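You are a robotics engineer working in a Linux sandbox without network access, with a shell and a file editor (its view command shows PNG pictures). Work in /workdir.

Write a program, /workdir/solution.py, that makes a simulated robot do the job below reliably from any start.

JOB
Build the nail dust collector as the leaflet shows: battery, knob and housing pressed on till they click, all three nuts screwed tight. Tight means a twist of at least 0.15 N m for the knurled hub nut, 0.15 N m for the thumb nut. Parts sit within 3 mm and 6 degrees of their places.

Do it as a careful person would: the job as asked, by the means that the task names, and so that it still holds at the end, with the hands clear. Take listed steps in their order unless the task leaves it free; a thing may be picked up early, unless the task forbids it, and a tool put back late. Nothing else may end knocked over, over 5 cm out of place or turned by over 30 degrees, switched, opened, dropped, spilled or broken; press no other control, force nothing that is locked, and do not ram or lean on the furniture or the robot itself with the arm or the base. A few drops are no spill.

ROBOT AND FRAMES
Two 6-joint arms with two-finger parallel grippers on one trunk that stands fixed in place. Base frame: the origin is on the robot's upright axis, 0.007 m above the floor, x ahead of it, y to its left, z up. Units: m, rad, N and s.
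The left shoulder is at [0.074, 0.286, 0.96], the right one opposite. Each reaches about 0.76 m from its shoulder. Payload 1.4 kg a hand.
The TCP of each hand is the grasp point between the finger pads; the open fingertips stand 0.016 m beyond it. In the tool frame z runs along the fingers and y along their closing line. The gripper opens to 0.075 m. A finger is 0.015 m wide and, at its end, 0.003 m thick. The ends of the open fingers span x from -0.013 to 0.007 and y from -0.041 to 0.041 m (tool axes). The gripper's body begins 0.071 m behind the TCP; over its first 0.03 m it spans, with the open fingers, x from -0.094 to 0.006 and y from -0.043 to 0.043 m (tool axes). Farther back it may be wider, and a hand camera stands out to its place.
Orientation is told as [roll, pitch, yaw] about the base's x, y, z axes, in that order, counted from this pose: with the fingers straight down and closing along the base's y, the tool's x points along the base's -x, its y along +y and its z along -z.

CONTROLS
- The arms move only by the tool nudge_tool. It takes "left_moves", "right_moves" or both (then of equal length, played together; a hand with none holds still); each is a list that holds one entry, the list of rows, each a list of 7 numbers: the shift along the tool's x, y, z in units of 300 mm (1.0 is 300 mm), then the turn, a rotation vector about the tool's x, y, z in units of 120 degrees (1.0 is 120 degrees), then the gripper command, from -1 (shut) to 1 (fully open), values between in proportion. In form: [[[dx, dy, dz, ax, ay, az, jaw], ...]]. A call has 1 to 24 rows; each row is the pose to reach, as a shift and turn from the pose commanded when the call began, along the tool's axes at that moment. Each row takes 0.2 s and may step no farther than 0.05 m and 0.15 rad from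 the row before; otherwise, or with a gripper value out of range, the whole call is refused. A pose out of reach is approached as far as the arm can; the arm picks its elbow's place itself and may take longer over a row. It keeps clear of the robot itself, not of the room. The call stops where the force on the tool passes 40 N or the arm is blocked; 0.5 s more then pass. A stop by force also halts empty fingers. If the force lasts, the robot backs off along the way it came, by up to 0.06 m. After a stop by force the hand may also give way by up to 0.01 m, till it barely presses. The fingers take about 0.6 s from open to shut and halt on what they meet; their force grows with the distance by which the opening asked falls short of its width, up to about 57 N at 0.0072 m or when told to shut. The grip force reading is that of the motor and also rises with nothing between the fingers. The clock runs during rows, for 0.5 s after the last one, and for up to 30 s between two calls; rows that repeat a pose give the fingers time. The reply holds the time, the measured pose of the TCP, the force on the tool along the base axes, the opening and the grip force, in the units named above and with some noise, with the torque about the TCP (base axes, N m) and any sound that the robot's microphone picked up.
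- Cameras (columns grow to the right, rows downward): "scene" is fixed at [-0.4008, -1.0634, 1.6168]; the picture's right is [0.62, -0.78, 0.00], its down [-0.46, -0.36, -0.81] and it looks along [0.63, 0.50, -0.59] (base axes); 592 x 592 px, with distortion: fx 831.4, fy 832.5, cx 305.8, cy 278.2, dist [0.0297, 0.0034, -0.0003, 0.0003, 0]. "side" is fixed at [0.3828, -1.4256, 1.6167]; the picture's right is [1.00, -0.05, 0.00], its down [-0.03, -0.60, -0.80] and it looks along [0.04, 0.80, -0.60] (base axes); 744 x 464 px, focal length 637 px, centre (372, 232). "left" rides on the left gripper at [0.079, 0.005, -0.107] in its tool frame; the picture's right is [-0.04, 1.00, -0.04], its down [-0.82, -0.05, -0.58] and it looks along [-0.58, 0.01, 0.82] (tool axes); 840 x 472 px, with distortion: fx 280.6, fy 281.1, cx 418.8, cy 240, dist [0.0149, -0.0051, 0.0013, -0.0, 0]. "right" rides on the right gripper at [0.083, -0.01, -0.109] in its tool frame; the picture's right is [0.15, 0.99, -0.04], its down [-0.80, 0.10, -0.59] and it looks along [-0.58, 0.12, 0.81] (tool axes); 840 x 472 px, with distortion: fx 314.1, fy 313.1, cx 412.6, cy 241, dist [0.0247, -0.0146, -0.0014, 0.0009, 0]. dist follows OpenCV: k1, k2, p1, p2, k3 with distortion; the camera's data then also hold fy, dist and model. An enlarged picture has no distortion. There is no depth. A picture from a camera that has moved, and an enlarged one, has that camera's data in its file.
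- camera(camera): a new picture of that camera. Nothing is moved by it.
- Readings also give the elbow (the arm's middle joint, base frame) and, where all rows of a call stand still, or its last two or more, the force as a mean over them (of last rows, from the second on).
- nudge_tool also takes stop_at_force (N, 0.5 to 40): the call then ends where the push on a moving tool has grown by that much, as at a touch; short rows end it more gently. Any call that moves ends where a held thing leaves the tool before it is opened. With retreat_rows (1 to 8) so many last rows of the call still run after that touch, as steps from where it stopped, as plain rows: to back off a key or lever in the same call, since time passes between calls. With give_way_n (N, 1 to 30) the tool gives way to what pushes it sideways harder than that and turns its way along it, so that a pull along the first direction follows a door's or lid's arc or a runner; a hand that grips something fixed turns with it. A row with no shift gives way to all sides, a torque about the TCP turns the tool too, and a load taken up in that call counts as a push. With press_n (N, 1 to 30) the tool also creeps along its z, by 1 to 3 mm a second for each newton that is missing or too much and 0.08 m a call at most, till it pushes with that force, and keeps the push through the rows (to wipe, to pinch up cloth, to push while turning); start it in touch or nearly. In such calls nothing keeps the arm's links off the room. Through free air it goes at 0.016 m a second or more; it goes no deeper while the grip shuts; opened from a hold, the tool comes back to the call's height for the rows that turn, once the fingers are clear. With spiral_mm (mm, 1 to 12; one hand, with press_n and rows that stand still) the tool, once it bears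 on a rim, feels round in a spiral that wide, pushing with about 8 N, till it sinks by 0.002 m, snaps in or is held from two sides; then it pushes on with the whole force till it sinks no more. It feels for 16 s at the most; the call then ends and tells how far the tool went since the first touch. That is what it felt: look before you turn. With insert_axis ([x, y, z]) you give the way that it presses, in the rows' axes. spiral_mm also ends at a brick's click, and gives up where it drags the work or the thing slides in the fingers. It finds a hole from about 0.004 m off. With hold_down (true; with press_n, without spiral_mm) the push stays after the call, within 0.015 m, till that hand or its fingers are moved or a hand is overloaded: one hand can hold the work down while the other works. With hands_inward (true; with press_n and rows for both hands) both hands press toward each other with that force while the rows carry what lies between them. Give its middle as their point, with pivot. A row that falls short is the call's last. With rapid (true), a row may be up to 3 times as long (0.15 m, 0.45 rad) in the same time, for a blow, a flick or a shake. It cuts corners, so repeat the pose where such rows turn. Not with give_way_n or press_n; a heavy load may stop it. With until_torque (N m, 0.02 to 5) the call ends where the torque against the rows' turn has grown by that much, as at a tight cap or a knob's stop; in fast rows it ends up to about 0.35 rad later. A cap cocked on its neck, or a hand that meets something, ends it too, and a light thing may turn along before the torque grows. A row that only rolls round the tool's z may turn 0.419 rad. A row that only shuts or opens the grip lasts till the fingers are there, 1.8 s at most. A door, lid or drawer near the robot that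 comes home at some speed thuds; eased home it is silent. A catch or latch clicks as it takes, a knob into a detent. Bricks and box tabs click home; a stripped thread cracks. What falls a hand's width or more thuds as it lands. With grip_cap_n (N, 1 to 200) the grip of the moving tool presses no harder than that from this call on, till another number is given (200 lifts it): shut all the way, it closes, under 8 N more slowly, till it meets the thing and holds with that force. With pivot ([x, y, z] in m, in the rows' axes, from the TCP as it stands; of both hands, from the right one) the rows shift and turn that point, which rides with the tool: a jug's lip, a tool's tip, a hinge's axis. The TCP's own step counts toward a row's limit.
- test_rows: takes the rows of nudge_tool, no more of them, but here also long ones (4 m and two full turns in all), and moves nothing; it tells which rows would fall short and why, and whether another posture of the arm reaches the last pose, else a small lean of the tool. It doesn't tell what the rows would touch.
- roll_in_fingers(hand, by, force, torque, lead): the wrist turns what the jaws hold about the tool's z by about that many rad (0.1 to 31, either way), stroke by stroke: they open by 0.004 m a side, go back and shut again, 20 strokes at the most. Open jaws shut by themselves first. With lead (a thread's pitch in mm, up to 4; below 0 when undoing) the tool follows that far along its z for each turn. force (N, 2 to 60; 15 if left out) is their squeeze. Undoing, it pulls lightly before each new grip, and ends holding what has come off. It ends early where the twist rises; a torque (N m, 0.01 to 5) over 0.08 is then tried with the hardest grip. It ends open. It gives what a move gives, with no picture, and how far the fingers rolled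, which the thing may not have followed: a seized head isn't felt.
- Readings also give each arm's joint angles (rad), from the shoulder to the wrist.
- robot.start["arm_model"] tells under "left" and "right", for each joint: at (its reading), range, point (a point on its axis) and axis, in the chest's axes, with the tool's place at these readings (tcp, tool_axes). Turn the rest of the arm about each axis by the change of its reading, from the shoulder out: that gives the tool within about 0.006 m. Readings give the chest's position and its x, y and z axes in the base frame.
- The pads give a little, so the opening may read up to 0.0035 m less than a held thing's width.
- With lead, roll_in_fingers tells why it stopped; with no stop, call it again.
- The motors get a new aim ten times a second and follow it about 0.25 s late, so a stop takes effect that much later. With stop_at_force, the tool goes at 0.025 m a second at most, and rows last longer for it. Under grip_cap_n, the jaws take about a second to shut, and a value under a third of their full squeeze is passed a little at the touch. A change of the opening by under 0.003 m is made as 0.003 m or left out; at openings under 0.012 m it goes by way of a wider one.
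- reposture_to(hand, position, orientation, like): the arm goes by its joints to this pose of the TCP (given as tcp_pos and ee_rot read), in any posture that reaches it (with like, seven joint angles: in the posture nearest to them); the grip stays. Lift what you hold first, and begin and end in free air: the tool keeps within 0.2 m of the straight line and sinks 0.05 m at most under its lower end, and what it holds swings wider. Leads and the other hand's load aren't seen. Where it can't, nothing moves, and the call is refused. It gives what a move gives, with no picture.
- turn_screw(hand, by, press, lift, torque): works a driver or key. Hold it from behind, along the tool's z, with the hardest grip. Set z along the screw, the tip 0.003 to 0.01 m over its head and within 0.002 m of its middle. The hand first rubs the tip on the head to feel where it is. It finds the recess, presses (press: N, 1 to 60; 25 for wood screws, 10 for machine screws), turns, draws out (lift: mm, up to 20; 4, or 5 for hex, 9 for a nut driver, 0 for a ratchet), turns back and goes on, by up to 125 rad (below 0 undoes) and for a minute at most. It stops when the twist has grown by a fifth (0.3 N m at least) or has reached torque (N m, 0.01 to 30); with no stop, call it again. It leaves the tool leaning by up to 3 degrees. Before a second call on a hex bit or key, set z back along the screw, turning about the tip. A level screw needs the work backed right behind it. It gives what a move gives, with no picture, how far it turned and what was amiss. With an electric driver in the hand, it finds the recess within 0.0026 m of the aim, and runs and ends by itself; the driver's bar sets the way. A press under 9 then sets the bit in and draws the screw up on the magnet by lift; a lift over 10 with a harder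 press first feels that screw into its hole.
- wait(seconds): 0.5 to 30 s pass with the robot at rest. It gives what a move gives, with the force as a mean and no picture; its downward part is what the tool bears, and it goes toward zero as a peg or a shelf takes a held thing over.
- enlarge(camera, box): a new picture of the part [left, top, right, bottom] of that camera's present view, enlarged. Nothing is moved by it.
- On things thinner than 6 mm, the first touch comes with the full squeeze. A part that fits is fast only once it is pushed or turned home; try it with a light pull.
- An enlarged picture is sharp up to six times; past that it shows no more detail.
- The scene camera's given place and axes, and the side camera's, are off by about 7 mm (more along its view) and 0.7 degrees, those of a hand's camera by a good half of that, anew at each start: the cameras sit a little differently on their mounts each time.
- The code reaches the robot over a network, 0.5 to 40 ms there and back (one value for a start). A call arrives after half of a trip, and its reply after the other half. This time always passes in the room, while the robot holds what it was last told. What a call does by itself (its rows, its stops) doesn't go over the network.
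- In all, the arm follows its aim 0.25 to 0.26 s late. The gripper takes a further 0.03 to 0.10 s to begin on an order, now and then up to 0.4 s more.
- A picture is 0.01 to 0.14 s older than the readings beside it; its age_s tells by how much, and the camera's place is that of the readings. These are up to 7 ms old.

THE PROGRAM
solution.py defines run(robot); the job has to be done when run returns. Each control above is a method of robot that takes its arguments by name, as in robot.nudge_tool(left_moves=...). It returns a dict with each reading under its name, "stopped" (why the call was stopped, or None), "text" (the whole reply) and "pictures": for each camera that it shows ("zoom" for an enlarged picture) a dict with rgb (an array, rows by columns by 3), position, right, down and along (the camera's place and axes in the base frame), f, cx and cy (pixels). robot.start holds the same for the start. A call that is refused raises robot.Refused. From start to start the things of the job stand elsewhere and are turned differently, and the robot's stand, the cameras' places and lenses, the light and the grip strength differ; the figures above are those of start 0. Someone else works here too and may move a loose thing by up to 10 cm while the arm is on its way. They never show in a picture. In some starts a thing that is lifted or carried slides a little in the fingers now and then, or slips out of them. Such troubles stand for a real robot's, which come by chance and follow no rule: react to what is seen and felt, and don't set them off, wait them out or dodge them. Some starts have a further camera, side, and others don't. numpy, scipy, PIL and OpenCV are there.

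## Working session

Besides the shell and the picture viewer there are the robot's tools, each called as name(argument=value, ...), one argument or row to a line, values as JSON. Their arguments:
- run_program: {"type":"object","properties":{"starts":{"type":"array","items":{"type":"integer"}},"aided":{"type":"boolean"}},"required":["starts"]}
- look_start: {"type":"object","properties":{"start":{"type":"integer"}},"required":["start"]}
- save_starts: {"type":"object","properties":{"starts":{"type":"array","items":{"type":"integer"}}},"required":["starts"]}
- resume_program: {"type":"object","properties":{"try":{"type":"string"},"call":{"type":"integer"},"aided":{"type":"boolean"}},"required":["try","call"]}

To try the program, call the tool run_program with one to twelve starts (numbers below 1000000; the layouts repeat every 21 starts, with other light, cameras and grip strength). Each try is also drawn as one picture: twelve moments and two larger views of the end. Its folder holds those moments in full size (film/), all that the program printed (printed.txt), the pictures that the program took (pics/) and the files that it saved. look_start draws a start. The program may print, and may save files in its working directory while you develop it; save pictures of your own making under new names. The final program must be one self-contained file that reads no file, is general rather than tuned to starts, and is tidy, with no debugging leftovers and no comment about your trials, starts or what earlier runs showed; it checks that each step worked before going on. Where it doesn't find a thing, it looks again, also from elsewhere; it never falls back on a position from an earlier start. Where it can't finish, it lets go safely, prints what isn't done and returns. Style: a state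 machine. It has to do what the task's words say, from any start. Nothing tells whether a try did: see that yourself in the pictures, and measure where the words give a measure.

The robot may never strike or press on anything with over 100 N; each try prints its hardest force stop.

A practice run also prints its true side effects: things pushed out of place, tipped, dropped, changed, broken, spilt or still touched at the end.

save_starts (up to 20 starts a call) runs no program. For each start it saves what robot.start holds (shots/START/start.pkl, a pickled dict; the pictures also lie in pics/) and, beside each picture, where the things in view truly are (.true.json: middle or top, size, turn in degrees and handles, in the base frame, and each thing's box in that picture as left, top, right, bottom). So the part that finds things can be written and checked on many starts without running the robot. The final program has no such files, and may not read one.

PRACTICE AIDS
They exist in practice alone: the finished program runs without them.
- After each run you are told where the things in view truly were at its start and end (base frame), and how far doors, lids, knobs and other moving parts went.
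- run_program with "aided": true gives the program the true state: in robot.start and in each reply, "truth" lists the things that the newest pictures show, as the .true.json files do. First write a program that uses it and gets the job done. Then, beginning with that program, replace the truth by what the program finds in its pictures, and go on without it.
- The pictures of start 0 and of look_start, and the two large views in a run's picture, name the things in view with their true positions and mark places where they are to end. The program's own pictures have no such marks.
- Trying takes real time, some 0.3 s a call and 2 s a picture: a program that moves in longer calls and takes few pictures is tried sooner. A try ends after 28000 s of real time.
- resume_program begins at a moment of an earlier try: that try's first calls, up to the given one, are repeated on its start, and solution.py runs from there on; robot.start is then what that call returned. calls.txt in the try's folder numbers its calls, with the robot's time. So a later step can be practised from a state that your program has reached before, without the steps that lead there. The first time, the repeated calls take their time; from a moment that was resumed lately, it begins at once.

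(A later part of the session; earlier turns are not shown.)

```bash
cd /workdir && wc -l src/*.py && cat src/70_hands.py src/80_job.py
```

```text
   120 src/00_geometry.py
    43 src/10_arm.py
   166 src/20_shape.py
    27 src/22_hand.py
   123 src/25_parts.py
   224 src/30_vision.py
   102 src/40_belief.py
   141 src/45_motion.py
   152 src/50_kit.py
   176 src/55_world.py
   173 src/57_scout.py
   315 src/60_plan.py
   242 src/70_hands.py
   263 src/80_job.py
  2267 total


# ---------------------------------------------------------------- what the hands can do

# Where a hand looks over the table from: swing inwards (degrees), reach and height (m), and tilt (degrees).
PARKED = {"right": (-30, 0.18, 0.08, 15), "left": (8, 0.18, 0.08, 15)}
LOOKOUTS = [{"right": (10, 0.26, 0.1, 15), "left": (45, 0.3, 0.1, 15)},
            {"right": (-10, 0.22, 0.06, 0), "left": (40, 0.26, 0.06, 0)},
            {"right": (-25, 0.28, 0.1, 15), "left": (15, 0.28, 0.1, 15)},
            {"left": PARKED["left"], "right": (40, 0.3, 0.06, 0)},
            {"left": PARKED["left"], "right": (15, 0.44, 0.06, 10)},
            PARKED]


class Hands:
    TOUCH, FIRM, TIGHT = 6.0, 31.0, 0.25
    SOFT_SQUEEZE = 2.0 * MM
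    # Where to try again, along and across the camera's view. Along it, a thing that catches too low seems too far off.
    PECKS = np.array([(0, 0), (1, 0), (-1, 0), (2, 0.5), (-2, -0.5), (0.5, -1.3), (-0.5, 1.3), (0, 0)]) * MM

    def __init__(self, world, scout, planner):
        self.world, self.scout, self.planner = world, scout, planner

    def travel(self, arm, T, opening=None):
        aims = arm.aims_for(self.planner.path(arm, T, opening or arm.width))
        arm.move(aims + aims[-1:] * 2, opening)

    def stand(self, arm, stance):
        swing, reach, height, tilt = stance
        swing *= arm.sign * DEG
        T = pose(arm.base + rot_z(swing) @ (reach, 0, height), hand_axes(swing, tilt * DEG))
        if not arm.load and norm(gap(T, arm.T)[:3]) > 0.03:
            self.travel(arm, T, FULL_OPENING)

    def spread_out(self, stances):
        for side, stance in stances.items():
            self.stand(getattr(self.world, side), stance)

    def make_way(self, arm):
        self.spread_out({side: stance for side, stance in PARKED.items() if side != arm.side})

    def circle(self, arm, thing):
        """Looks at a thing from three sides, which tells much about the arm and the size of the kit."""
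        self.make_way(arm)
        ahead, reach = heading(thing.middle - arm.base), min(0.42, distance_from(arm, thing.middle) - 0.08)
        for height, turn in ((0.16, -0.7), (0.11, 0.7), (0.12, 0.0)):
            place = arm.base + rot_z(ahead) @ (reach, 0, thing.middle[2] + height - arm.base[2])
            self.travel(arm, pose(place, hand_axes(ahead + turn, 0.3)))
            self.world.find_fingers(arm)
            self.world.look(arm.camera, thing)

    def watch(self, arm, thing, landmarks=()):
        """Sees where a thing and at least one of the landmarks are."""
        world, camera = self.world, arm.camera
        if landmarks:
            world.chassis.loosen(spread((0.3, 0.3, 0), (0, 0, 0.15)))
        for doubt, margin in ((1, 0.04 if landmarks else 0.02), (3, 0.07)):
            view = world.snap(camera, thing.corners(), margin)
            adrift = bool(landmarks) and not any([world.sight(camera, view, mark) for mark in landmarks])
            seen = world.sight_load(arm, view, doubt) if arm.load is thing else world.sight(camera, view, thing)
            if seen and not adrift and (arm.load is not thing or self.pinched(arm)):
                return
            arm.doubt(2)
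            if not seen and arm.load is not thing:
                thing.loosen(spread(5, 6))
            if adrift:
                world.chassis.loosen(spread((15, 15, 0), (0, 0, 6)))
        world.lose(world.chassis if adrift else thing)

    @staticmethod
    def pinched(arm):
        thing = arm.load
        return thing.shape.distance(apply(inv(thing.local), [PINCH, *(TIPS + PINCH)]) / thing.scale).min() < 1 * MM

    def still_holds(self, arm):
        """The fingers' gap tells this of a hard thing; a soft one has to be seen."""
        if arm.load.kind is not DAMPER:
            return arm.width > 0.4 * MM
        return self.world.sight_load(arm, self.world.snap(arm.camera, arm.load.corners(), 0.03), 3) and self.pinched(arm)

    def inspect(self, arm, thing, afresh):
        """Sees how a loose thing lies."""
        thing.loosen(spread((3, 3, 1), (0.5, 0.5, 2)))
        if afresh and thing.kind.small or not self.world.look(arm.camera, thing):
            if not self.scout.examine(arm.camera, thing, thing.middle, 0.015 + 0.4 * thing.shape.extent, 0.35):
                self.scout.mistaken.append((thing.kind, thing.middle))
                self.world.lose(thing)

    @staticmethod
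    def depth(thing, hand):
        """How far the fingertips are below a thing's top."""
        return max(0.0, thing.corners()[:, 2].max() - apply(hand, TIPS + PINCH)[:, 2].min())

    def hover(self, move, height):
        return raised(move.hand, self.depth(move.thing, move.hand) + height)

    def grasp(self, move):
        """Takes a thing from just above it, lifts it and sees how it sits between the fingers."""
        arm, thing, planned = move.arm, move.thing, move.thing.middle

        def hand(above=0.0):
            return shifted(move.hand, thing.middle - planned + UP * above)

        arm.go(hand(3 * MM))
        for _ in range(3):
            self.watch(arm, thing)
            miss = norm(gap(hand(), arm.T)[:2])
            arm.go(hand())
            if miss < 2.5 * MM:
                break
        if norm(gap(hand(), arm.T)[:3]) > 5 * MM:
            raise Setback(f"the hand did not get to the {thing.name}")
        if thing.kind is DAMPER:
            arm.set_gap(move.width - self.SOFT_SQUEEZE)
        else:
            arm.jaws(0.0)
        if arm.width < 0.4 * MM or abs(arm.width - move.width) > 6 * MM:
            raise Setback(f"the fingers missed the {thing.name}")
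        thing.local = inv(thing.parent.T) @ shifted(move.source, thing.middle - planned)
        thing.attach(arm)
        arm.load = thing
        thing.loosen(spread((0.5, 4, 0.3), (4, 1, 4)), PINCH)
        thing.pin(inv(move.hand) @ move.source, spread((1e3, 0.5, 1e3), (1.5, 1e3, 1.5)))
        arm.rise(0.06 if thing.kind is CHASSIS else 0.03)
        thing.loosen(spread(0.3, (0.3, 2, 0.3)), PINCH)
        if not self.world.look(arm.camera, thing):
            self.watch(arm, thing)

    def carry(self, arm, T):
        self.travel(arm, T @ inv(arm.load.local))

    @staticmethod
    def check_turn(thing, goal):
        if norm(gap(goal, thing.T)[3:]) > 9 * DEG:
            raise Setback(f"the {thing.name} has turned between the fingers")

    def touch_down(self, arm, goal):
        self.watch(arm, arm.load)
        self.check_turn(arm.load, goal)
        arm.go(raised(goal, 3 * MM) @ inv(arm.load.local))
        if arm.load.kind is DAMPER:
            return arm.go(raised(goal, -2.5 * MM) @ inv(arm.load.local))
        touch = max(self.TOUCH - 1, min(arm.force[2], self.TOUCH) + 3)
        for _ in range(20):
            if arm.force[2] > touch:
                return
            arm.rise(-3 * MM)
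        raise Setback(f"nothing bears the {arm.load.name}")

    def align(self, arm, seat, edge, aside):
        """Brings the held thing over its seat, just clear of an edge at this height."""
        thing, above = arm.load, edge + 3 * MM
        for slack in np.linspace(0.9, 1.8, 8) * MM * (2 if seat.fixing == RAM else 1):
            if arm.force[2] > self.TOUCH:
                arm.relax(3 * MM)
                above += 2 * MM
            self.watch(arm, thing, seat.landmarks)
            goal = shifted(seat.nearest(thing.T, above), aside)
            self.check_turn(thing, goal)
            miss = gap(goal, thing.T)
            if norm(miss[:2]) < slack and abs(miss[2]) < 2 * MM and norm(miss[3:]) * max(0.05, thing.shape.extent) < slack:
                return
            far = norm(miss[:2]) + norm(miss[3:]) * thing.shape.extent > 8 * MM
            arm.go(raised(goal, 8 * MM * far) @ inv(thing.local), 1.0 if norm(miss[:3]) > 3 * MM else 0.7)
        raise Setback(f"the {thing.name} could not be lined up")

    def sink(self, arm, seat, step, steer, aside=0.0):
        """Moves the held thing down into its seat by a step, and somewhat towards its middle."""
        thing, most = arm.load, spread(1.5, 1.5)
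        goal = shifted(seat.nearest(thing.T, seat.misfit(thing)[1]), aside)
        hand = nudged(thing.T, np.clip(gap(goal, thing.T) * steer, -most, most)) @ inv(thing.local)
        arm.go(raised(hand, -step), pace=0.003)
        self.watch(arm, thing, seat.landmarks)

    def lower(self, arm, seat):
        """Slides the held thing into its seat as far as it goes easily. Where it catches, it is lifted and tried a little aside."""
        thing, touches, touching, aside, soft = arm.load, 0, False, 0.0, seat.kind is DAMPER
        rim, bottom = (seat.mouth - 5 * MM, seat.mouth - 7 * MM) if soft else (seat.mouth - 2.3 * MM, 1 * MM)
        enough = rim if soft or seat.fixing in (CLICK, THREAD) else seat.proud
        self.align(arm, seat, seat.mouth, aside)
        for _ in range(36):
            above, grip = seat.misfit(thing)[1], thing.seen_from(arm.camera)
            touches += touching
            if above < bottom or touches > len(self.PECKS) or touching and above < enough:
                break
            if touching:
                peck = self.PECKS[touches - 1] * (1.0 if soft else 0.6 if above > rim else 0.35)
                peck[0] += soft * 0.7 * np.clip(seat.mouth - 1.2 * MM - above, -2 * MM, 3 * MM)
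                aside = rot_z(heading(thing.middle - arm.camera.T[:3, 3])) @ (*peck, 0)
                arm.rise(max(0.0, arm.reading[2, 3] - arm.aim[2, 3]) + 2 * MM)
                self.align(arm, seat, seat.mouth if above > rim else above, aside)
            else:
                careful = seat.fixing != RAM and (above > rim or seat.fixing or soft)
                self.sink(arm, seat, min(3 * MM if careful else 6 * MM, above - bottom + 1.2 * MM), 0.6, aside)
            slid = np.any(np.abs(gap(thing.seen_from(arm.camera), grip)) > spread(0.8, 3))
            touching = arm.force[2] > (0.4 if soft else 1) * self.TOUCH or slid
        if seat.misfit(thing)[1] > enough:
            raise Setback(f"the {thing.name} did not go into its seat")

    def press(self, arm, seat):
        for _ in range(18):
            if arm.clicked or arm.force[2] > self.FIRM:
                break
            self.sink(arm, seat, 2.5 * MM, np.repeat([0.0, 0.6 * (seat.fixing == CLICK)], 3))
        arm.relax()
        if not arm.clicked:
            raise Setback(f"no click was heard under the {arm.load.name}")

    def let_go(self, arm, bearer):
        thing = arm.load
        if arm.force[2] > 4:
            arm.relax()
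        arm.jaws(arm.width + RELEASE_GAP + 1 * MM)
        thing.attach(bearer)
        arm.load = None
        thing.loosen(spread((2, 2, 4), 3))
        arm.rise(self.depth(thing, arm.T) + 0.012, 0.008)
        arm.move([arm.aim])

    def twist(self, arm, seat, holds):
        """Gives a nut one stroke. Tells how far the hand turned, and whether the twist stopped it."""
        nut, opening = seat.thing, arm.opening
        for _ in range(4):
            nut.loosen(spread((0, 0, 0.7), 0))
            self.watch(arm, nut, seat.landmarks)
            hands = seat.pose(seat.misfit(nut)[1]) @ holds
            miss = norm(gap(hands[0], arm.T)[:2])
            arm.go(hands[0])
            if miss < 2 * MM:
                break
        aims = arm.aims_for(inverse(arm.base, hands))
        arm.jaws(0.0)
        if abs(arm.width - nut.kind.grips[0][1] * nut.scale) > 4 * MM:
            raise Setback(f"the fingers missed the {nut.name}")
        stopped = arm.play([raised(aim, -1.5 * MM) for aim in aims[1:]], until_torque=self.TIGHT)
        arm.jaws(opening)
        if stopped:
            arm.aim = arm.reading
        reached = int(np.argmin([norm(gap(aim, arm.reading)[3:]) for aim in aims]))
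        arm.move([raised(aim, 2 * MM) for aim in aims[reached::-1] + aims[:1]])
        self.world.chassis.loosen(spread((1, 1, 0), (0, 0, 3 if stopped else 0.5)))
        return reached * norm(gap(holds[0], holds[1])[3:]), bool(stopped)


# ---------------------------------------------------------------- the job as a state machine

State = enum.Enum("State", "SURVEY SEARCH CHOOSE APPROACH GRASP CARRY SET_DOWN INSERT PRESS RELEASE CHECK SCREW RECOVER FINISH END")


class Job:
    """Each state is the method of that name. It gives the next state, or raises a Setback."""
    MOST_SETBACKS, MOST_MOVES = 9, 18

    def __init__(self, robot):
        self.world = world = World(robot)
        self.scout, self.planner = Scout(world), Planner(world)
        self.hands = Hands(world, self.scout, self.planner)
        self.seats = leaflet_steps(*(world.all(kind)[0] for kind in (CHASSIS, MOTOR, IMPELLER, HOUSING, GRILLE)))
        self.arm, self.errand, self.move = world.right, None, NO_MOVE
        self.berth, self.berthed, self.fumbles, self.picked = None, False, 0, NO_MOVE
        self.setbacks, self.moves = collections.Counter(), collections.Counter()

    def run(self):
        state = State.SURVEY
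        while state is not State.END:
            try:
                state = getattr(self, state.name.lower())()
            except Exception as trouble:
                print(f"{state.name}: {trouble}")
                self.setbacks[self.seat] += 1
                patient = self.setbacks[self.seat] < self.MOST_SETBACKS
                state = State.END if state is State.FINISH else State.RECOVER if patient else State.FINISH
        undone = [f"{seat.kind.name} {seat.fixing or 'put in place'}" for seat in self.seats if not seat.done]
        print("Not done: " + "; ".join(undone) + "." if undone else "The dust collector is built.")

    @property
    def seat(self):
        return next((seat for seat in self.seats if not seat.done), None)

    @property
    def missing(self):
        return [thing for thing in self.world.things if not thing.known and thing.kind is not LEAFLET]

    def scan(self):
        return self.scout.scan([arm.camera for arm in self.world.arms] + self.world.fixed)

    def look_about(self):
        for stances in LOOKOUTS:
            if self.missing:
                self.hands.spread_out(stances)
                self.scan()

    def survey(self):
        """Finds the parts and the boards."""
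        world, hands = self.world, self.hands
        hands.spread_out(PARKED)
        for arm in world.arms:
            world.find_fingers(arm)
        self.scan()
        if not world.chassis.known:
            self.look_about()
        if not world.chassis.known:
            raise Setback("the chassis was not found")
        hands.circle(self.planner.nearest_arm(world.chassis), world.chassis)
        self.look_about()
        hands.spread_out(PARKED)
        self.scout.map_table(self.scan())
        for thing in [world.chassis, *world.loose()]:
            world.rest(thing)
        return State.CHOOSE

    def search(self):
        """Finds again what was moved or dropped."""
        self.scan()
        self.look_about()
        if self.missing:
            self.scout.mistaken.clear()
        return State.CHOOSE

    def choose(self):
        """Decides what is to be moved next."""
        world, planner, seat = self.world, self.planner, self.seat
        if seat is None or self.moves[seat] > self.MOST_MOVES:
            return State.FINISH
        if not world.chassis.known:
            raise Setback("the chassis was not found")
        if seat.thing:
            return State.SCREW
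        if not self.berthed and self.berth is None:
            self.berth = planner.berth()
            self.berthed = self.berth is None
        for self.errand in self.errands():
            self.move = self.errand()
            if self.move:
                self.moves[seat] += 1
                return State.CARRY if self.move.arm.load else State.APPROACH
        raise Setback(f"no {seat.kind.name} is in sight and in reach")

    def errands(self):
        """Planners of the moves that would help now, the most urgent first."""
        world, planner, seat, held = self.world, self.planner, self.seat, self.arm.load

        def bringing(thing):
            return lambda: planner.bring(thing, seat)

        def aside(thing):
            own = next((other for other in self.seats
                        if other.kind is thing.kind and not other.done and other.host not in world.loose()), None)
            return lambda: own and planner.relay(thing, own) or planner.relay(thing, None)

        def berthing():
            return planner.direct(world.chassis, self.berth[None])

        def clearing(thing, errand, depth):
            for other in planner.hindrances(thing, errand):
                yield from clearing(other, aside(other), depth - 1) if depth else [aside(other)]

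        if held is world.chassis:
            yield berthing
        elif held:
            due = held.kind is seat.kind and self.berthed and self.fumbles < 2
            yield bringing(held) if due else aside(held)
        if held:
            yield lambda: self.picked
        if not self.berthed:
            planner.reserved = [world.chassis.body(self.berth)]
            yield from [aside(thing) for thing in planner.in_the_way(CHASSIS)] or [berthing]
            self.berthed = True
        planner.reserved = reserved = [world.all(HOUSING)[0].body(raised(other.pose(), 0.015)) for other in self.seats
                                       if other.kind is HOUSING and not other.done]
        if seat.kind is HOUSING and self.moves[seat] < 4:
            yield from map(aside, planner.in_the_way(HOUSING))
        wanted = sorted((thing for thing in world.loose() if thing.kind is seat.kind),
                        key=lambda thing: norm(thing.middle - seat.pose()[:3, 3]))
        yield from map(bringing, wanted)
        for depth, thing in itertools.product((0, 1), wanted):
            planner.reserved = reserved
            yield from clearing(thing, bringing(thing), depth)

    def replan(self):
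        self.move = self.errand()
        if not self.move:
            raise Setback("no way to go on with this part")

    def approach(self):
        """Comes down over the part in stages, and plans the grip anew from each closer look."""
        thing = self.move.thing
        for stage in range(5):
            self.arm, hover = self.move.arm, self.hands.hover(self.move, 0.02 if stage else 0.06)
            miss = gap(hover, self.arm.T)
            if stage > 1 and norm(miss[:2]) < 5 * MM and norm(miss[3:]) < 8 * DEG:
                return State.GRASP
            self.hands.make_way(self.arm)
            self.hands.travel(self.arm, hover, min(FULL_OPENING, self.move.width + PICK_GAP))
            if stage < 4:
                self.hands.inspect(self.arm, thing, afresh=stage == 0)
                if thing.kind is self.seat.kind and self.seat.fixing in (None, THREAD) and self.seat.holds(thing):
                    return State.CHECK
                self.replan()
        return State.GRASP

    def grasp(self):
        self.fumbles, self.picked = 0, self.move._replace(goal=raised(self.move.source, 3 * MM), seat=None)
        self.planner.failed_grips.append(self.move.hand)
        self.hands.grasp(self.move)
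        self.planner.failed_grips.clear()
        self.replan()
        return State.CARRY

    def carry(self):
        seat = self.move.seat
        self.hands.carry(self.arm, raised(self.move.goal, seat.mouth + 0.018 if seat else 0.018))
        return State.INSERT if seat else State.SET_DOWN

    def set_down(self):
        thing = self.arm.load
        self.hands.touch_down(self.arm, self.move.goal)
        self.hands.let_go(self.arm, self.world.table)
        self.berthed |= thing is self.world.chassis
        self.hands.inspect(self.arm, thing, afresh=lean(thing.T) > 8 * DEG)
        self.world.rest(thing)
        return State.CHOOSE

    def insert(self):
        self.arm.clicked = False
        self.hands.lower(self.arm, self.seat)
        return State.PRESS if self.seat.fixing in (CLICK, RAM) else State.RELEASE

    def press(self):
        seat = self.seat
        self.hands.press(self.arm, seat)
        seat.done = seat.fixing == RAM
        return State.CHOOSE if seat.done else State.RELEASE

    def release(self):
        """Lets go of a part in its seat, and sees where it has come to rest."""
        seat, thing = self.seat, self.arm.load
        self.hands.let_go(self.arm, seat.host)
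        if thing.kind is DAMPER:
            thing.put(seat.host, seat.nearest(thing.T), spread((1, 1, 4), 2))
        self.hands.watch(self.arm, thing, seat.landmarks)
        return State.CHECK

    def check(self):
        seat, thing = self.seat, self.move.thing
        if not seat.holds(thing):
            raise Setback(f"the {thing.name} does not sit in its place")
        thing.attach(seat.host)
        thing.pin(inv(seat.host.T) @ seat.nearest(thing.T), spread((0.3, 0.3, 1e3 if seat.fixing == THREAD else 1), 0.4))
        thing.seat, seat.thing, seat.done = seat, thing, seat.fixing != THREAD
        if thing.kind is HOUSING and self.arm.clicked:
            self.seat.done = True
        return State.CHOOSE

    def screw(self):
        """Turns the nut stroke by stroke, till it is down and a new grip cannot turn it further."""
        seat, nut = self.seat, self.seat.thing
        self.arm, holds = self.planner.stroke(seat)
        self.hands.make_way(self.arm)
        self.hands.travel(self.arm, seat.pose(seat.mouth + 0.015) @ holds[0], nut.kind.grips[0][1] + 0.012)
        turns, stops = 0.0, 0
        while turns < 16 and stops < 6:
            angle, stopped = self.hands.twist(self.arm, seat, holds)
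            turns, stops = turns + angle / (2 * math.pi), (stops + 1) * stopped
            if stops > 1 and angle < 40 * DEG and seat.misfit(nut)[1] < 3.5 * MM:
                seat.done = True
                self.arm.rise(0.03)
                return State.CHOOSE
        raise Setback(f"the {nut.name} does not come tight")

    def recover(self):
        """Gets the hand clear, and notes whether it still holds its part."""
        arm = self.arm
        reply = self.world.robot.wait(seconds=0.5)
        for each in self.world.arms:
            each.read(reply)
        if arm.load:
            self.fumbles += 1
            arm.load.known = self.hands.still_holds(arm)
            if not arm.load.known:
                arm.load.attach(self.world.table)
                arm.load = None
        arm.relax()
        if not arm.load:
            arm.jaws(max(arm.opening, arm.width + RELEASE_GAP))
        height = min(arm.T[2, 3] + (0.035 if arm.load else 0.07), self.world.table.T[2, 3] + 0.2)
        arm.move(arm.aims_for([lifted(arm, arm.true_q, height)]), pace=0.008)
        arm.aim = arm.reading
        return State.SURVEY if not self.world.boards else State.SEARCH if self.missing else State.CHOOSE

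    def finish(self):
        """Puts back what is still held, and takes the hands away."""
        if self.arm.load:
            self.move = self.picked
            self.arm.rise(0.03)
            self.carry()
            self.hands.touch_down(self.arm, self.move.goal)
            self.hands.let_go(self.arm, self.world.table)
        self.arm.jaws(self.arm.width + RELEASE_GAP)
        self.hands.spread_out(PARKED)
        return State.END


def run(robot):
    Job(robot).run()
```

```bash
cd /workdir && cat src/45_motion.py src/50_kit.py src/55_world.py
```

```text
# ---------------------------------------------------------------- moving an arm

class Setback(Exception):
    """A step did not go as planned."""


class Arm(Posed):
    """An arm's readings and commands. T is where its tool is believed to be in truth."""
    OFFSET = np.array([20, 20, 20, 25, 25, 50]) * 1e-3
    SLACK = np.array([2.5, 1.2, 1.5, 4, 4, 6]) * 1e-3
    SAG = np.array([3, 4, 12]) * 1e-3
    SLACK_TRAVEL = np.array([0.01, 0.1, 0.1, 0.05, 0.02, 0.02])

    def __init__(self, robot, belief, side):
        self.robot, self.belief, self.side = robot, belief, side
        self.sign = 1 if side == "right" else -1
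        chest, model = np.array(robot.start["chest position"]), robot.start["arm_model"][side]
        self.base = chest + (0.06, -0.3 * self.sign, 0.0)
        self.faults = np.zeros(15)
        self.states = belief.enlist(self, np.concatenate([self.OFFSET, self.SLACK, self.SAG]))
        self.q, self.force, self.opening, self.load, self.clicked = None, np.zeros(3), FULL_OPENING, None, False
        self.read(robot.start)
        U, _, V = np.linalg.svd(np.array(model["tool_axes"]).T)
        self.note(pose(chest + model["tcp"], U @ V))
        self.aim = self.reading
        self.camera = Camera(belief, side, robot.start["pictures"][side], self)

    def read(self, reply):
        roll, pitch, yaw = reply[self.side + "_ee_rot"]
        self.note(pose(reply[self.side + "_tcp_pos"], rot_z(yaw) @ rot_y(pitch) @ rot_x(roll) @ rot_y(math.pi)))
        self.width = reply[self.side + "_gripper_width"]
        self.clicked |= any(sound in str(reply.get("heard")) for sound in ("snap", "click"))
        before, self.force = self.force, np.array(reply[self.side + "_contact_force"])
        self.doubt(max(0.0, norm(self.force - before) - 3) / 4)

    def doubt(self, times):
        """The joints may have given way by so many times their slack."""
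        slack = self.states[6:12]
        self.belief.P[slack, slack] += (times * self.SLACK) ** 2

    def note(self, reading):
        """Takes a new reading of the tool's pose. What was known of the joints' slack fades as they move."""
        q = inverse(self.base, reading)
        if self.q is not None:
            moved = np.abs(q - self.q)
            kept = np.exp(-(moved + 0.1 * moved.max()) / self.SLACK_TRAVEL)
            slack, P = self.states[6:12], self.belief.P
            self.faults[6:12] *= kept
            P[slack] *= kept[:, None]
            P[:, slack] *= kept
            P[slack, slack] += (1 - kept ** 2) * self.SLACK ** 2
        self.reading, self.q = reading, q
        self.effect = self.fault_effect(q)
        self.correct(0.0)

    def fault_effect(self, q):
        """How offsets, slack and sag under the arm's own weight add to the joint angles."""
        _, points, axes = forward(self.base, q)
        middles = [(points[1] + points[2]) / 2, (points[2] + points[3]) / 2, points[4] + 0.04 * axes[5]]
        weights = [-14.4 * UP, -9.6 * UP, -14.4 * UP]
        effect = np.hstack([np.eye(6), np.eye(6), np.zeros((6, 3))])
        for i in range(3):
            effect[i + 1, 12 + i] = np.cross(middles[i:] - points[i + 1], weights[i:]).sum(0) @ axes[1]
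        return effect

    def correct(self, change):
        self.faults += change
        self.true_q = self.q + self.effect @ self.faults
        self.T = forward(self.base, self.true_q)[0]

    def jacobian(self):
        T, points, axes = forward(self.base, self.true_q)
        J = np.zeros((6, Belief.SIZE))
        J[:, self.states] = np.vstack([np.cross(axes, T[:3, 3] - points).T, axes.T]) @ self.effect
        return J

    def within_reach(self, T):
        q = inverse(self.base, T)
        bent = q + max(0.0, JOINT_LOW[2] - q[2]) * np.array([0, -0.49, 1, -0.51, 0, 0])
        return T if leeway(q) > 0 else forward(self.base, np.clip(bent, JOINT_LOW, JOINT_HIGH))[0]

    def aims_for(self, postures):
        """The commands that lead the arm, which is now in free air, through these true joint angles."""
        lag = inverse(self.base, self.aim) - self.q
        return [forward(self.base, q + lag - self.fault_effect(q) @ self.faults)[0] for q in postures]

    def play(self, aims, opening=None, pace=0.045, **options):
        """Commands these poses one after the other, by pace (m) a row. Tells why it was stopped, if it was."""
        self.opening = self.opening if opening is None else min(opening, FULL_OPENING)
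        aims = dense([self.aim] + [self.within_reach(aim) for aim in aims], pace)
        for first in range(0, len(aims), 18):
            steps = [inv(self.aim) @ aim for aim in aims[first:first + 18]]
            rows = [[*(S[:3, 3] / 0.3), *(rot_log(S[:3, :3]) / (120 * DEG)), 2 * self.opening / FULL_OPENING - 1]
                    for S in steps]
            reply = self.robot.nudge_tool(**{self.side + "_moves": [np.array(rows).tolist()]}, **options)
            self.read(reply)
            self.aim = self.reading if reply["stopped"] else aims[first + len(steps) - 1]
            if reply["stopped"]:
                return reply["stopped"]
        return None

    def move(self, aims, opening=None, pace=0.045):
        stopped = self.play(aims, opening, pace)
        if stopped:
            raise Setback(f"the {self.side} arm was stopped: {stopped}")

    def rise(self, dz, pace=0.015):
        self.move([raised(self.aim, dz)], pace=pace)

    def relax(self, dz=0.0):
        """Ends whatever push the tool gives, and rises by so much."""
        self.move([raised(self.reading, dz)] * 2, pace=0.006)

    def go(self, T, gain=1.0, pace=0.01):
        """Moves the tool straight towards a true pose, and lets it come to rest."""
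        self.move([nudged(self.aim, gap(T, self.T) * gain)] * 3, pace=pace)

    def jaws(self, opening):
        if self.play([self.aim] * (3 if opening else 1), opening):
            self.play([self.aim] * 2, opening)

    def set_gap(self, opening):
        """Closes the fingers to just this opening. They may overshoot, and then need time or a new run-up."""
        for attempt in range(4):
            if attempt:
                self.jaws(opening + (6 + attempt) * MM)
            settled = any(not self.play([self.aim] * 12, opening) for _ in range(4))
            if settled and -0.3 * MM < self.width - opening < 0.9 * MM:
                return


def dense(poses, pace=0.045):
    """The poses after the first, with as many between them as the rows' limits need."""
    rows = []
    for A, B in zip(poses, poses[1:]):
        d = gap(B, A)
        count = int(max(norm(d[:3]) / pace, norm(d[3:]) / 0.145)) + 1
        rows += [nudged(A, d * (k + 1) / count) for k in range(count)]
    return rows


# ---------------------------------------------------------------- the parts, how they are held and where they go

ROUND = 24
CLICK, RAM, THREAD = "pressed on till it clicks", "used crosswise to press the housing home", "screwed tight"


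class Kind:
    """turns: how often it looks the same in a full turn. grips: (point in mm, width in mm, yaws in degrees)."""

    def __init__(self, name, shape, colour, turns, grips, count=1, flips=False):
        self.name, self.shape, self.colour, self.turns, self.count = name, shape, colour, turns, count
        self.grips = [(np.array(point) * MM, width * MM, yaw * DEG) for point, width, yaws in grips for yaw in yaws]
        self.flip = pose(2 * shape.middle, rot_x(math.pi)) if flips else None
        self.small = shape.extent < 0.04
        self.least_score = 0.5 if self.small else 0.4

    def attitudes(self):
        """The ways in which it may lie about."""
        step = (30 if self.turns == ROUND else 10 if self.small else 6) * DEG
        if not self.grips:
            return [rot_z(yaw * DEG) for yaw in range(-120, -59, 3)]
        ways = [(np.eye(3), self.turns)]
        if self.turns == ROUND:
            ways += [(rot_y(90 * DEG), 1 if self.flip is None else 2), (rot_y(35 * DEG), 1)]
        elif self.small:
            ways += [(rot_y(90 * DEG) @ rot_z(k * math.pi / 8), 1) for k in range(8)]
        return [rot_z(yaw) @ R for R, turns in ways for yaw in np.arange(0, 2 * math.pi / turns - 1e-6, step)]


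CHASSIS = Kind("chassis", chassis_shape(), GREY, 1, [((68, y, 22), 54, (90, 270)) for y in (-40, 0, 40)])
KNOB = Kind("knob", knob_shape(), PINK, ROUND, [((0, 0, 9.5), 22, [0])])
BATTERY = Kind("battery", battery_shape(), GREEN, 2, [((0, 0, 29), 46, [0]), ((0, 0, 29), 34, [90])])
DAMPER = Kind("damper", ring_shape(6.97, 10.75, BLUE), BLUE, ROUND, [((0, 0, 8.5), 14, [0])], 4, True)
MOTOR = Kind("motor", motor_shape(), BLACK, 4, [((0, 0, 12.5), 34, range(0, 90, 15))])
IMPELLER = Kind("impeller", impeller_shape(), GREEN, 6, [((0, 0, 17.5), 32, range(0, 60, 15))])
HUB_NUT = Kind("hub nut", ring_shape(10.9, 12.15, BRASS), BRASS, ROUND, [((0, 0, 9.5), 22, [0])], 1, True)
HOUSING = Kind("housing", housing_shape(), GREY, 2, [((58, y, 50), 8, (90, 270)) for y in (0, -25, 25)]
               + [((x, 58, 50), 8, (0, 180)) for x in (-30, 30)])
FILTER = Kind("filter", filter_shape(), BLACK, 2, [((35, 0, 18), 3, (90, 270)), ((35, 0, 18), 32, (0, 180))])
GRILLE = Kind("grille", grille_shape(), PINK, 2, [((0, 0, 12.5), 12, [90]), ((0, 0, 12.5), 60, [0])])
THUMB_NUT = Kind("thumb nut", ring_shape(11.45, 13.1, BLACK), BLACK, ROUND, [((0, 0, 9.5), 23, [0])], 2, True)
LEAFLET = Kind("leaflet", leaflet_shape(), PAPER, 1, [])
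KIT = [IMPELLER, GRILLE, FILTER, MOTOR, CHASSIS, LEAFLET, HOUSING, BATTERY, KNOB, HUB_NUT, DAMPER, THUMB_NUT]


def turned(T, count):
    return np.array([T @ pose(R=rot_z(2 * math.pi * k / count)) for k in range(count)])


class Thing(Frame):
    def __init__(self, belief, kind):
        super().__init__(belief, None, np.eye(4), np.zeros(6))
        self.kind, self.name, self.shape = kind, kind.name, kind.shape
        self.known, self.seat, self.score, self.scaled = False, None, 1.0, kind is not LEAFLET

    @property
    def scale(self):
        return self.belief.scale if self.scaled else 1.0

    @property
    def middle(self):
        return apply(self.T, self.shape.middle * self.scale)

    @property
    def toppled(self):
        return self.kind.small and lean(self.T) > 45 * DEG

    @property
    def upper_side(self):
        """Which side is up while it is toppled, as a turn about its own axis."""
        yaw = heading(self.T[2])
        return rot_z(yaw if self.kind.turns == ROUND else yaw - wrap(yaw, math.pi / 2))

    def corners(self, T=None):
        return apply(self.T if T is None else T, self.shape.corners * self.scale)

    def body(self, T=None):
        return self.shape, self.scale, self.T if T is None else T


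class Board(Frame):
    THICKNESS = 8 * MM
    known = True

    def __init__(self, belief, side):
        super().__init__(belief, None, np.eye(4), np.zeros(6))
        self.half, self.shape = side / 2, Shape(15)
        self.shape.box(span(self.half / MM), span(self.half / MM), (0, self.THICKNESS / MM), SLATE)
        self.shape.done()

    def lay(self, table, landmark, local):
        """Puts it on the table, as well known as the landmark beside it."""
        self.put(landmark, table.T @ local, spread((2, 2, 30), (10, 10, 1)))
        self.attach(table)
        self.pin(local, spread((1e4, 1e4, 0.1), (0.02, 0.02, 1e3)))

    def body(self):
        return self.shape, 1.0, self.T


class Seat:
    """Where a part goes on its host (mm), how far it slides in (mm), and how it is made fast."""

    def __init__(self, kind, landmarks, place, depth, fixing=None, turns=None, yaw=0.0):
        self.kind, self.landmarks, self.host, self.fixing = kind, landmarks, landmarks[0], fixing
        self.place, self.depth, self.turns, self.yaw = np.array(place) * MM, depth * MM, turns or kind.turns, yaw
        self.thing, self.done = None, False

    def pose(self, above=0.0):
        return self.host.T @ pose(self.place * self.host.scale + UP * above, rot_z(self.yaw))

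    @property
    def mouth(self):
        return self.depth * self.host.scale

    def nearest(self, T, above=0.0):
        """The pose over this seat that is the least turned from T."""
        own = self.pose(above)
        yaw = heading((inv(own) @ T)[:3, 0])
        return own @ pose(R=rot_z(yaw if self.turns == ROUND else yaw - wrap(yaw, 2 * math.pi / self.turns)))

    def misfit(self, thing):
        """How far a thing is beside and above this seat, and how far it is turned from it."""
        d = inv(self.nearest(thing.T)) @ thing.T
        return norm(d[:2, 3]), d[2, 3], norm(rot_log(d[:3, :3]))

    @property
    def proud(self):
        """How high a thing may seem to rest here: a nut on its thread, the housing on its clips."""
        return self.mouth - 1.5 * MM if self.fixing == THREAD else 6 * MM if self.kind is HOUSING else 4 * MM

    def holds(self, thing):
        beside, above, turn = self.misfit(thing)
        return beside < 4 * MM and turn < 8 * DEG and above + 0.5 * turn * thing.shape.extent < self.proud


def leaflet_steps(chassis, motor, impeller, housing, grille):
    """The housing clicks only under a push on its middle, so the grille serves as a bar across its rim."""
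    posts = [(FAN_X + x, y, PLATE_TOP) for x in span(POST) for y in span(POST)]
    return [Seat(KNOB, [chassis], (*KNOB_SHAFT, 34), 10, CLICK),
            Seat(BATTERY, [chassis], (*BAY, BAY_FLOOR), POD_TOP - BAY_FLOOR, CLICK),
            *[Seat(DAMPER, [chassis], post, 22) for post in posts],
            Seat(MOTOR, [chassis], (FAN_X, 0, 23), 11),
            Seat(IMPELLER, [motor, chassis], (0, 0, 18), 29, turns=ROUND),
            Seat(HUB_NUT, [motor, impeller, chassis], (0, 0, 36), 11, THREAD),
            Seat(HOUSING, [chassis], (FAN_X, 0, PLATE_TOP), 10),
            Seat(GRILLE, [housing, chassis], (0, 0, 72), 18, RAM, yaw=90 * DEG),
            Seat(FILTER, [housing, chassis], (0, 0, 62), 10),
            Seat(GRILLE, [housing, chassis], (0, 0, 72), 18),
            *[Seat(THUMB_NUT, [housing, grille, chassis], (0, y, 77), 13, THREAD) for y in span(STUD_Y)]]


# ---------------------------------------------------------------- the robot and the table

class World:
    FIT_ERROR, SQUASHED_FIT_ERROR = spread((0.12, 0.12, 0.5), 0.25), spread((0.15, 0.15, 40), 2)

    def __init__(self, robot):
        self.robot, self.belief = robot, Belief()
        self.left, self.right = self.arms = [Arm(robot, self.belief, side) for side in ("left", "right")]
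        self.fixed = [Camera(self.belief, name, robot.start["pictures"][name])
                      for name in ("scene", "side") if name in robot.start["pictures"]]
        self.table = Frame(self.belief, None, pose((0, 0, self.right.base[2] - 0.22)), spread((0, 0, 15), 0))
        self.things = [Thing(self.belief, kind) for kind in KIT for _ in range(kind.count)]
        self.chassis, self.boards = self.all(CHASSIS)[0], []

    def all(self, kind):
        return [thing for thing in self.things if thing.kind is kind]

    def loose(self):
        """The parts that lie about."""
        return [thing for thing in self.things if thing.known and not thing.seat and thing.kind not in (CHASSIS, LEAFLET)]

    def bodies(self, but=()):
        """What is known to stand on the table."""
        things = [thing for thing in self.things if (self.chassis if thing.seat else thing).known]
        return [thing.body() for thing in things + self.boards if thing not in but]

    def lose(self, thing):
        """Gives a thing up for lost. The chassis will be sought with all that is built on it."""
        thing.known = bool(thing.seat)
        if thing is self.chassis:
            whole = Shape(0)
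            for part in [thing] + [part for part in self.things if part.seat]:
                T = part.seen_from(thing)
                whole.add(part.kind.shape, pose(T[:3, 3] / (thing.scale * MM), T[:3, :3]))
            thing.shape = whole.done()
        raise Setback(f"the {thing.name} is not where it was expected")

    def cast(self, eye, points, but=()):
        """Where rays from the eye first meet a known thing on their way to the points."""
        share = np.ones(len(points))
        for shape, scale, T in self.bodies(but):
            share = np.minimum(share, shape.hits(apply(inv(T), eye) / scale, apply(inv(T), points) / scale).min(0))
        return eye + (points - eye) * share[:, None]

    def ground(self, points, but=()):
        """The heights of what lies under the points."""
        points = points * (1, 1, 0) + UP * self.table.T[2, 3]
        return self.cast(points.mean(0) + 20 * UP, points, but)[:, 2]

    def rest(self, thing):
        """Takes it that a thing lies on what is under it."""
        if thing.kind.flip is not None and thing.T[2, 2] < 0:
            thing.local = thing.local @ pose(thing.kind.flip[:3, 3] * thing.scale, thing.kind.flip[:3, :3])
        thing.attach(self.table)
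        T, corners = thing.local, thing.corners()
        around = np.vstack([thing.middle, corners + unit((corners - thing.middle) * (1, 1, 0)) * 8 * MM])
        under = self.ground(around, [thing]) if self.boards else self.table.T[2, 3] + np.array([0, Board.THICKNESS])
        uneven = np.ptp(under) / MM
        level = pose(T[:3, 3] + UP * (np.median(under) - corners[:, 2].min()), rot_exp(np.cross(T[:3, 2], UP)) @ T[:3, :3])
        sway = 1e3 if lean(T) > 12 * DEG else 0.3 + uneven / 4
        thing.pin(level, spread((1e4, 1e4, 1 + 0.6 * uneven), (sway, sway, 1e3)))

    def occluders(self, camera, but=()):
        hands = [(hand_shape(round(arm.width / MM), arm.camera is not camera), 1.0, arm.T) for arm in self.arms]
        back = inv(camera.T)
        return [(shape, scale, back @ T) for shape, scale, T in self.bodies(but) + hands]

    def snap(self, camera, points, margin):
        """An enlarged picture of the points with a margin (m) round them, or None if they are out of view."""
        points, whole = apply(inv(camera.T), points), camera.whole
        points = points[points[:, 2] > 0.03]
        if not len(points):
            return None
        uv, pad = whole.project(points), whole.f * margin / points[:, 2:]
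        low, high = np.maximum((uv - pad).min(0), 0), np.minimum((uv + pad).max(0), whole.size)
        if np.any(high - low < 4):
            return None
        half = whole.size * min(1.0, max(np.max((high - low) / whole.size), 1 / 6)) / 2
        middle = np.clip((low + high) / 2, half, whole.size - half)
        return self.picture(camera, [*(middle - half), *(middle + half)])

    def picture(self, camera, box=None):
        box = np.rint(box or [0, 0, *camera.whole.size]).astype(int).tolist()
        picture = self.robot.enlarge(camera=camera.name, box=box)["pictures"]["zoom"]
        if camera.parent:
            camera.parent.note(camera_pose(picture) @ inv(camera.given))
        return View(picture)

    def expect(self, camera, frame):
        """A frame's believed pose in a camera's frame, how that hangs on the state, and its covariance."""
        expected, H = frame.seen_from(camera), frame.jacobian_from(camera)
        if frame.scaled:
            H[:3, self.belief.states[0]] -= expected[:3, 3]
        return expected, H, H @ self.belief.P @ H.T + np.diag(spread(0.5, 0.4) ** 2)

    def accept(self, camera, frame, fit):
        _, H, _ = self.expect(camera, frame)
        before, ray = self.belief.scale, unit(fit.T[:3, 3])
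        axes = twice(rot_exp(np.cross(UP, ray)))
        squashed = any(arm.load is frame and frame.kind is DAMPER for arm in self.arms)
        error = (self.SQUASHED_FIT_ERROR if squashed else self.FIT_ERROR) * np.repeat([max(1.0, norm(fit.T[:3, 3]) / 0.2), 1.0], 3)
        error[2] = math.hypot(error[2], norm(fit.T[:3, 3]) * 0.6 / np.ptp(fit.outline.uv, axis=0).max() / max(fit.share, 0.3))
        soften = np.linalg.inv(np.eye(6) + fit.information @ axes @ np.diag(error ** 2) @ axes.T)

        def residual():
            size = self.belief.scale / before if frame.scaled else 1.0
            return gap(pose(fit.T[:3, 3] * size, fit.T[:3, :3]), frame.seen_from(camera))

        self.belief.update(H, soften @ fit.information, residual, soften @ fit.pull)

    @staticmethod
    def match(view, shape, scale, expected, covariance, others):
        """The best fit of a shape near where it is expected."""
        middle = apply(expected, shape.middle * scale)
        L, across = lever(middle - expected[:3, 3]), np.eye(3) - np.outer(unit(middle), unit(middle))
        radius = 3 * math.sqrt(np.linalg.eigvalsh(across @ (L @ covariance @ L.T)[:3, :3] @ across)[-1])
        fits = [Fit(view, shape, scale, expected, expected, covariance, others,
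                    min(30.0, max(8.0, min(radius, 3 * MM) * view.f / middle[2])))]
        if fits[0].score < 0.8 or radius > 4 * MM:
            telling = np.eye(3) - np.outer(expected[:3, 2], expected[:3, 2]) * (shape.extent < 0.02)
            variances, axes = np.linalg.eigh(telling @ covariance[3:, 3:] @ telling)
            step = max(4 * DEG, 2.5 * MM / shape.extent)
            count = min(4, int(2.5 * math.sqrt(variances[-1]) / step + 0.5))
            poses = [pose(middle, rot_exp(axes[:, -1] * k * step)) @ shifted(expected, -middle) for k in range(-count, count + 1)]
            fits += [Fit(view, shape, scale, start, expected, covariance, others, reach)
                     for _, start, reach in search(view, shape, scale, poses, radius + 3 * MM, others, 2)]
        for fit in fits:
            d = gap(fit.T, expected)
            fit.surprise = d @ np.linalg.solve(covariance, d)
        return max(fits, key=lambda fit: fit.score - 0.002 * fit.surprise)

    def sight(self, camera, view, thing, rival=-math.inf):
        """Learns from a view where a thing is. The more that surprises, the more plainly it has to beat a rival score."""
        expected, _, covariance = self.expect(camera, thing)
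        if not view or apply(expected, thing.shape.middle)[2] < 0.03:
            return False
        fit = self.match(view, thing.shape, thing.scale, expected, covariance, self.occluders(camera, [thing]))
        thing.fit = fit
        least = max(rival + 0.08 + 0.015 * fit.surprise, thing.kind.least_score)
        if fit.score < least or (fit.share < 0.12 and fit.count < 60) or fit.surprise > 60:
            return False
        self.accept(camera, thing, fit)
        thing.score = fit.score
        return True

    def sight_load(self, arm, view, slip):
        """Sees that the held thing is there. Its pose is changed only if it plainly has slid between the fingers."""
        thing, camera, certain = arm.load, arm.camera, self.belief.P.copy()
        if not view:
            return False
        T = thing.seen_from(camera)
        still = Fit(view, thing.shape, thing.scale, T, T, np.diag(spread(0.03, 0.03) ** 2), self.occluders(camera, [thing]), 4)
        thing.still = still
        if still.score > 0.9 * thing.score:
            return True
        thing.loosen(slip * spread((2, 0.15, 2), (0.4, 7, 0.4)), PINCH)
        if self.sight(camera, view, thing, still.score):
            return True
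        self.belief.P = certain
        return still.score > 0.6 * thing.score

    def look(self, camera, thing):
        return self.sight(camera, self.snap(camera, thing.corners(), 0.02), thing)

    def find_fingers(self, arm):
        """Learns how a hand's camera sits from where it sees the fingers."""
        shape = hand_shape(round(arm.width / MM, 1), body=False, fine=True)
        view = self.snap(arm.camera, apply(arm.T, shape.corners[shape.corners[:, 2] > -0.02]), 0.02)
        expected, _, covariance = self.expect(arm.camera, arm)
        fit = self.match(view, shape, 1.0, expected, covariance, [])
        arm.fit = fit
        if fit.score > 0.5:
            self.accept(arm.camera, arm, fit)
        return fit.score > 0.5
```

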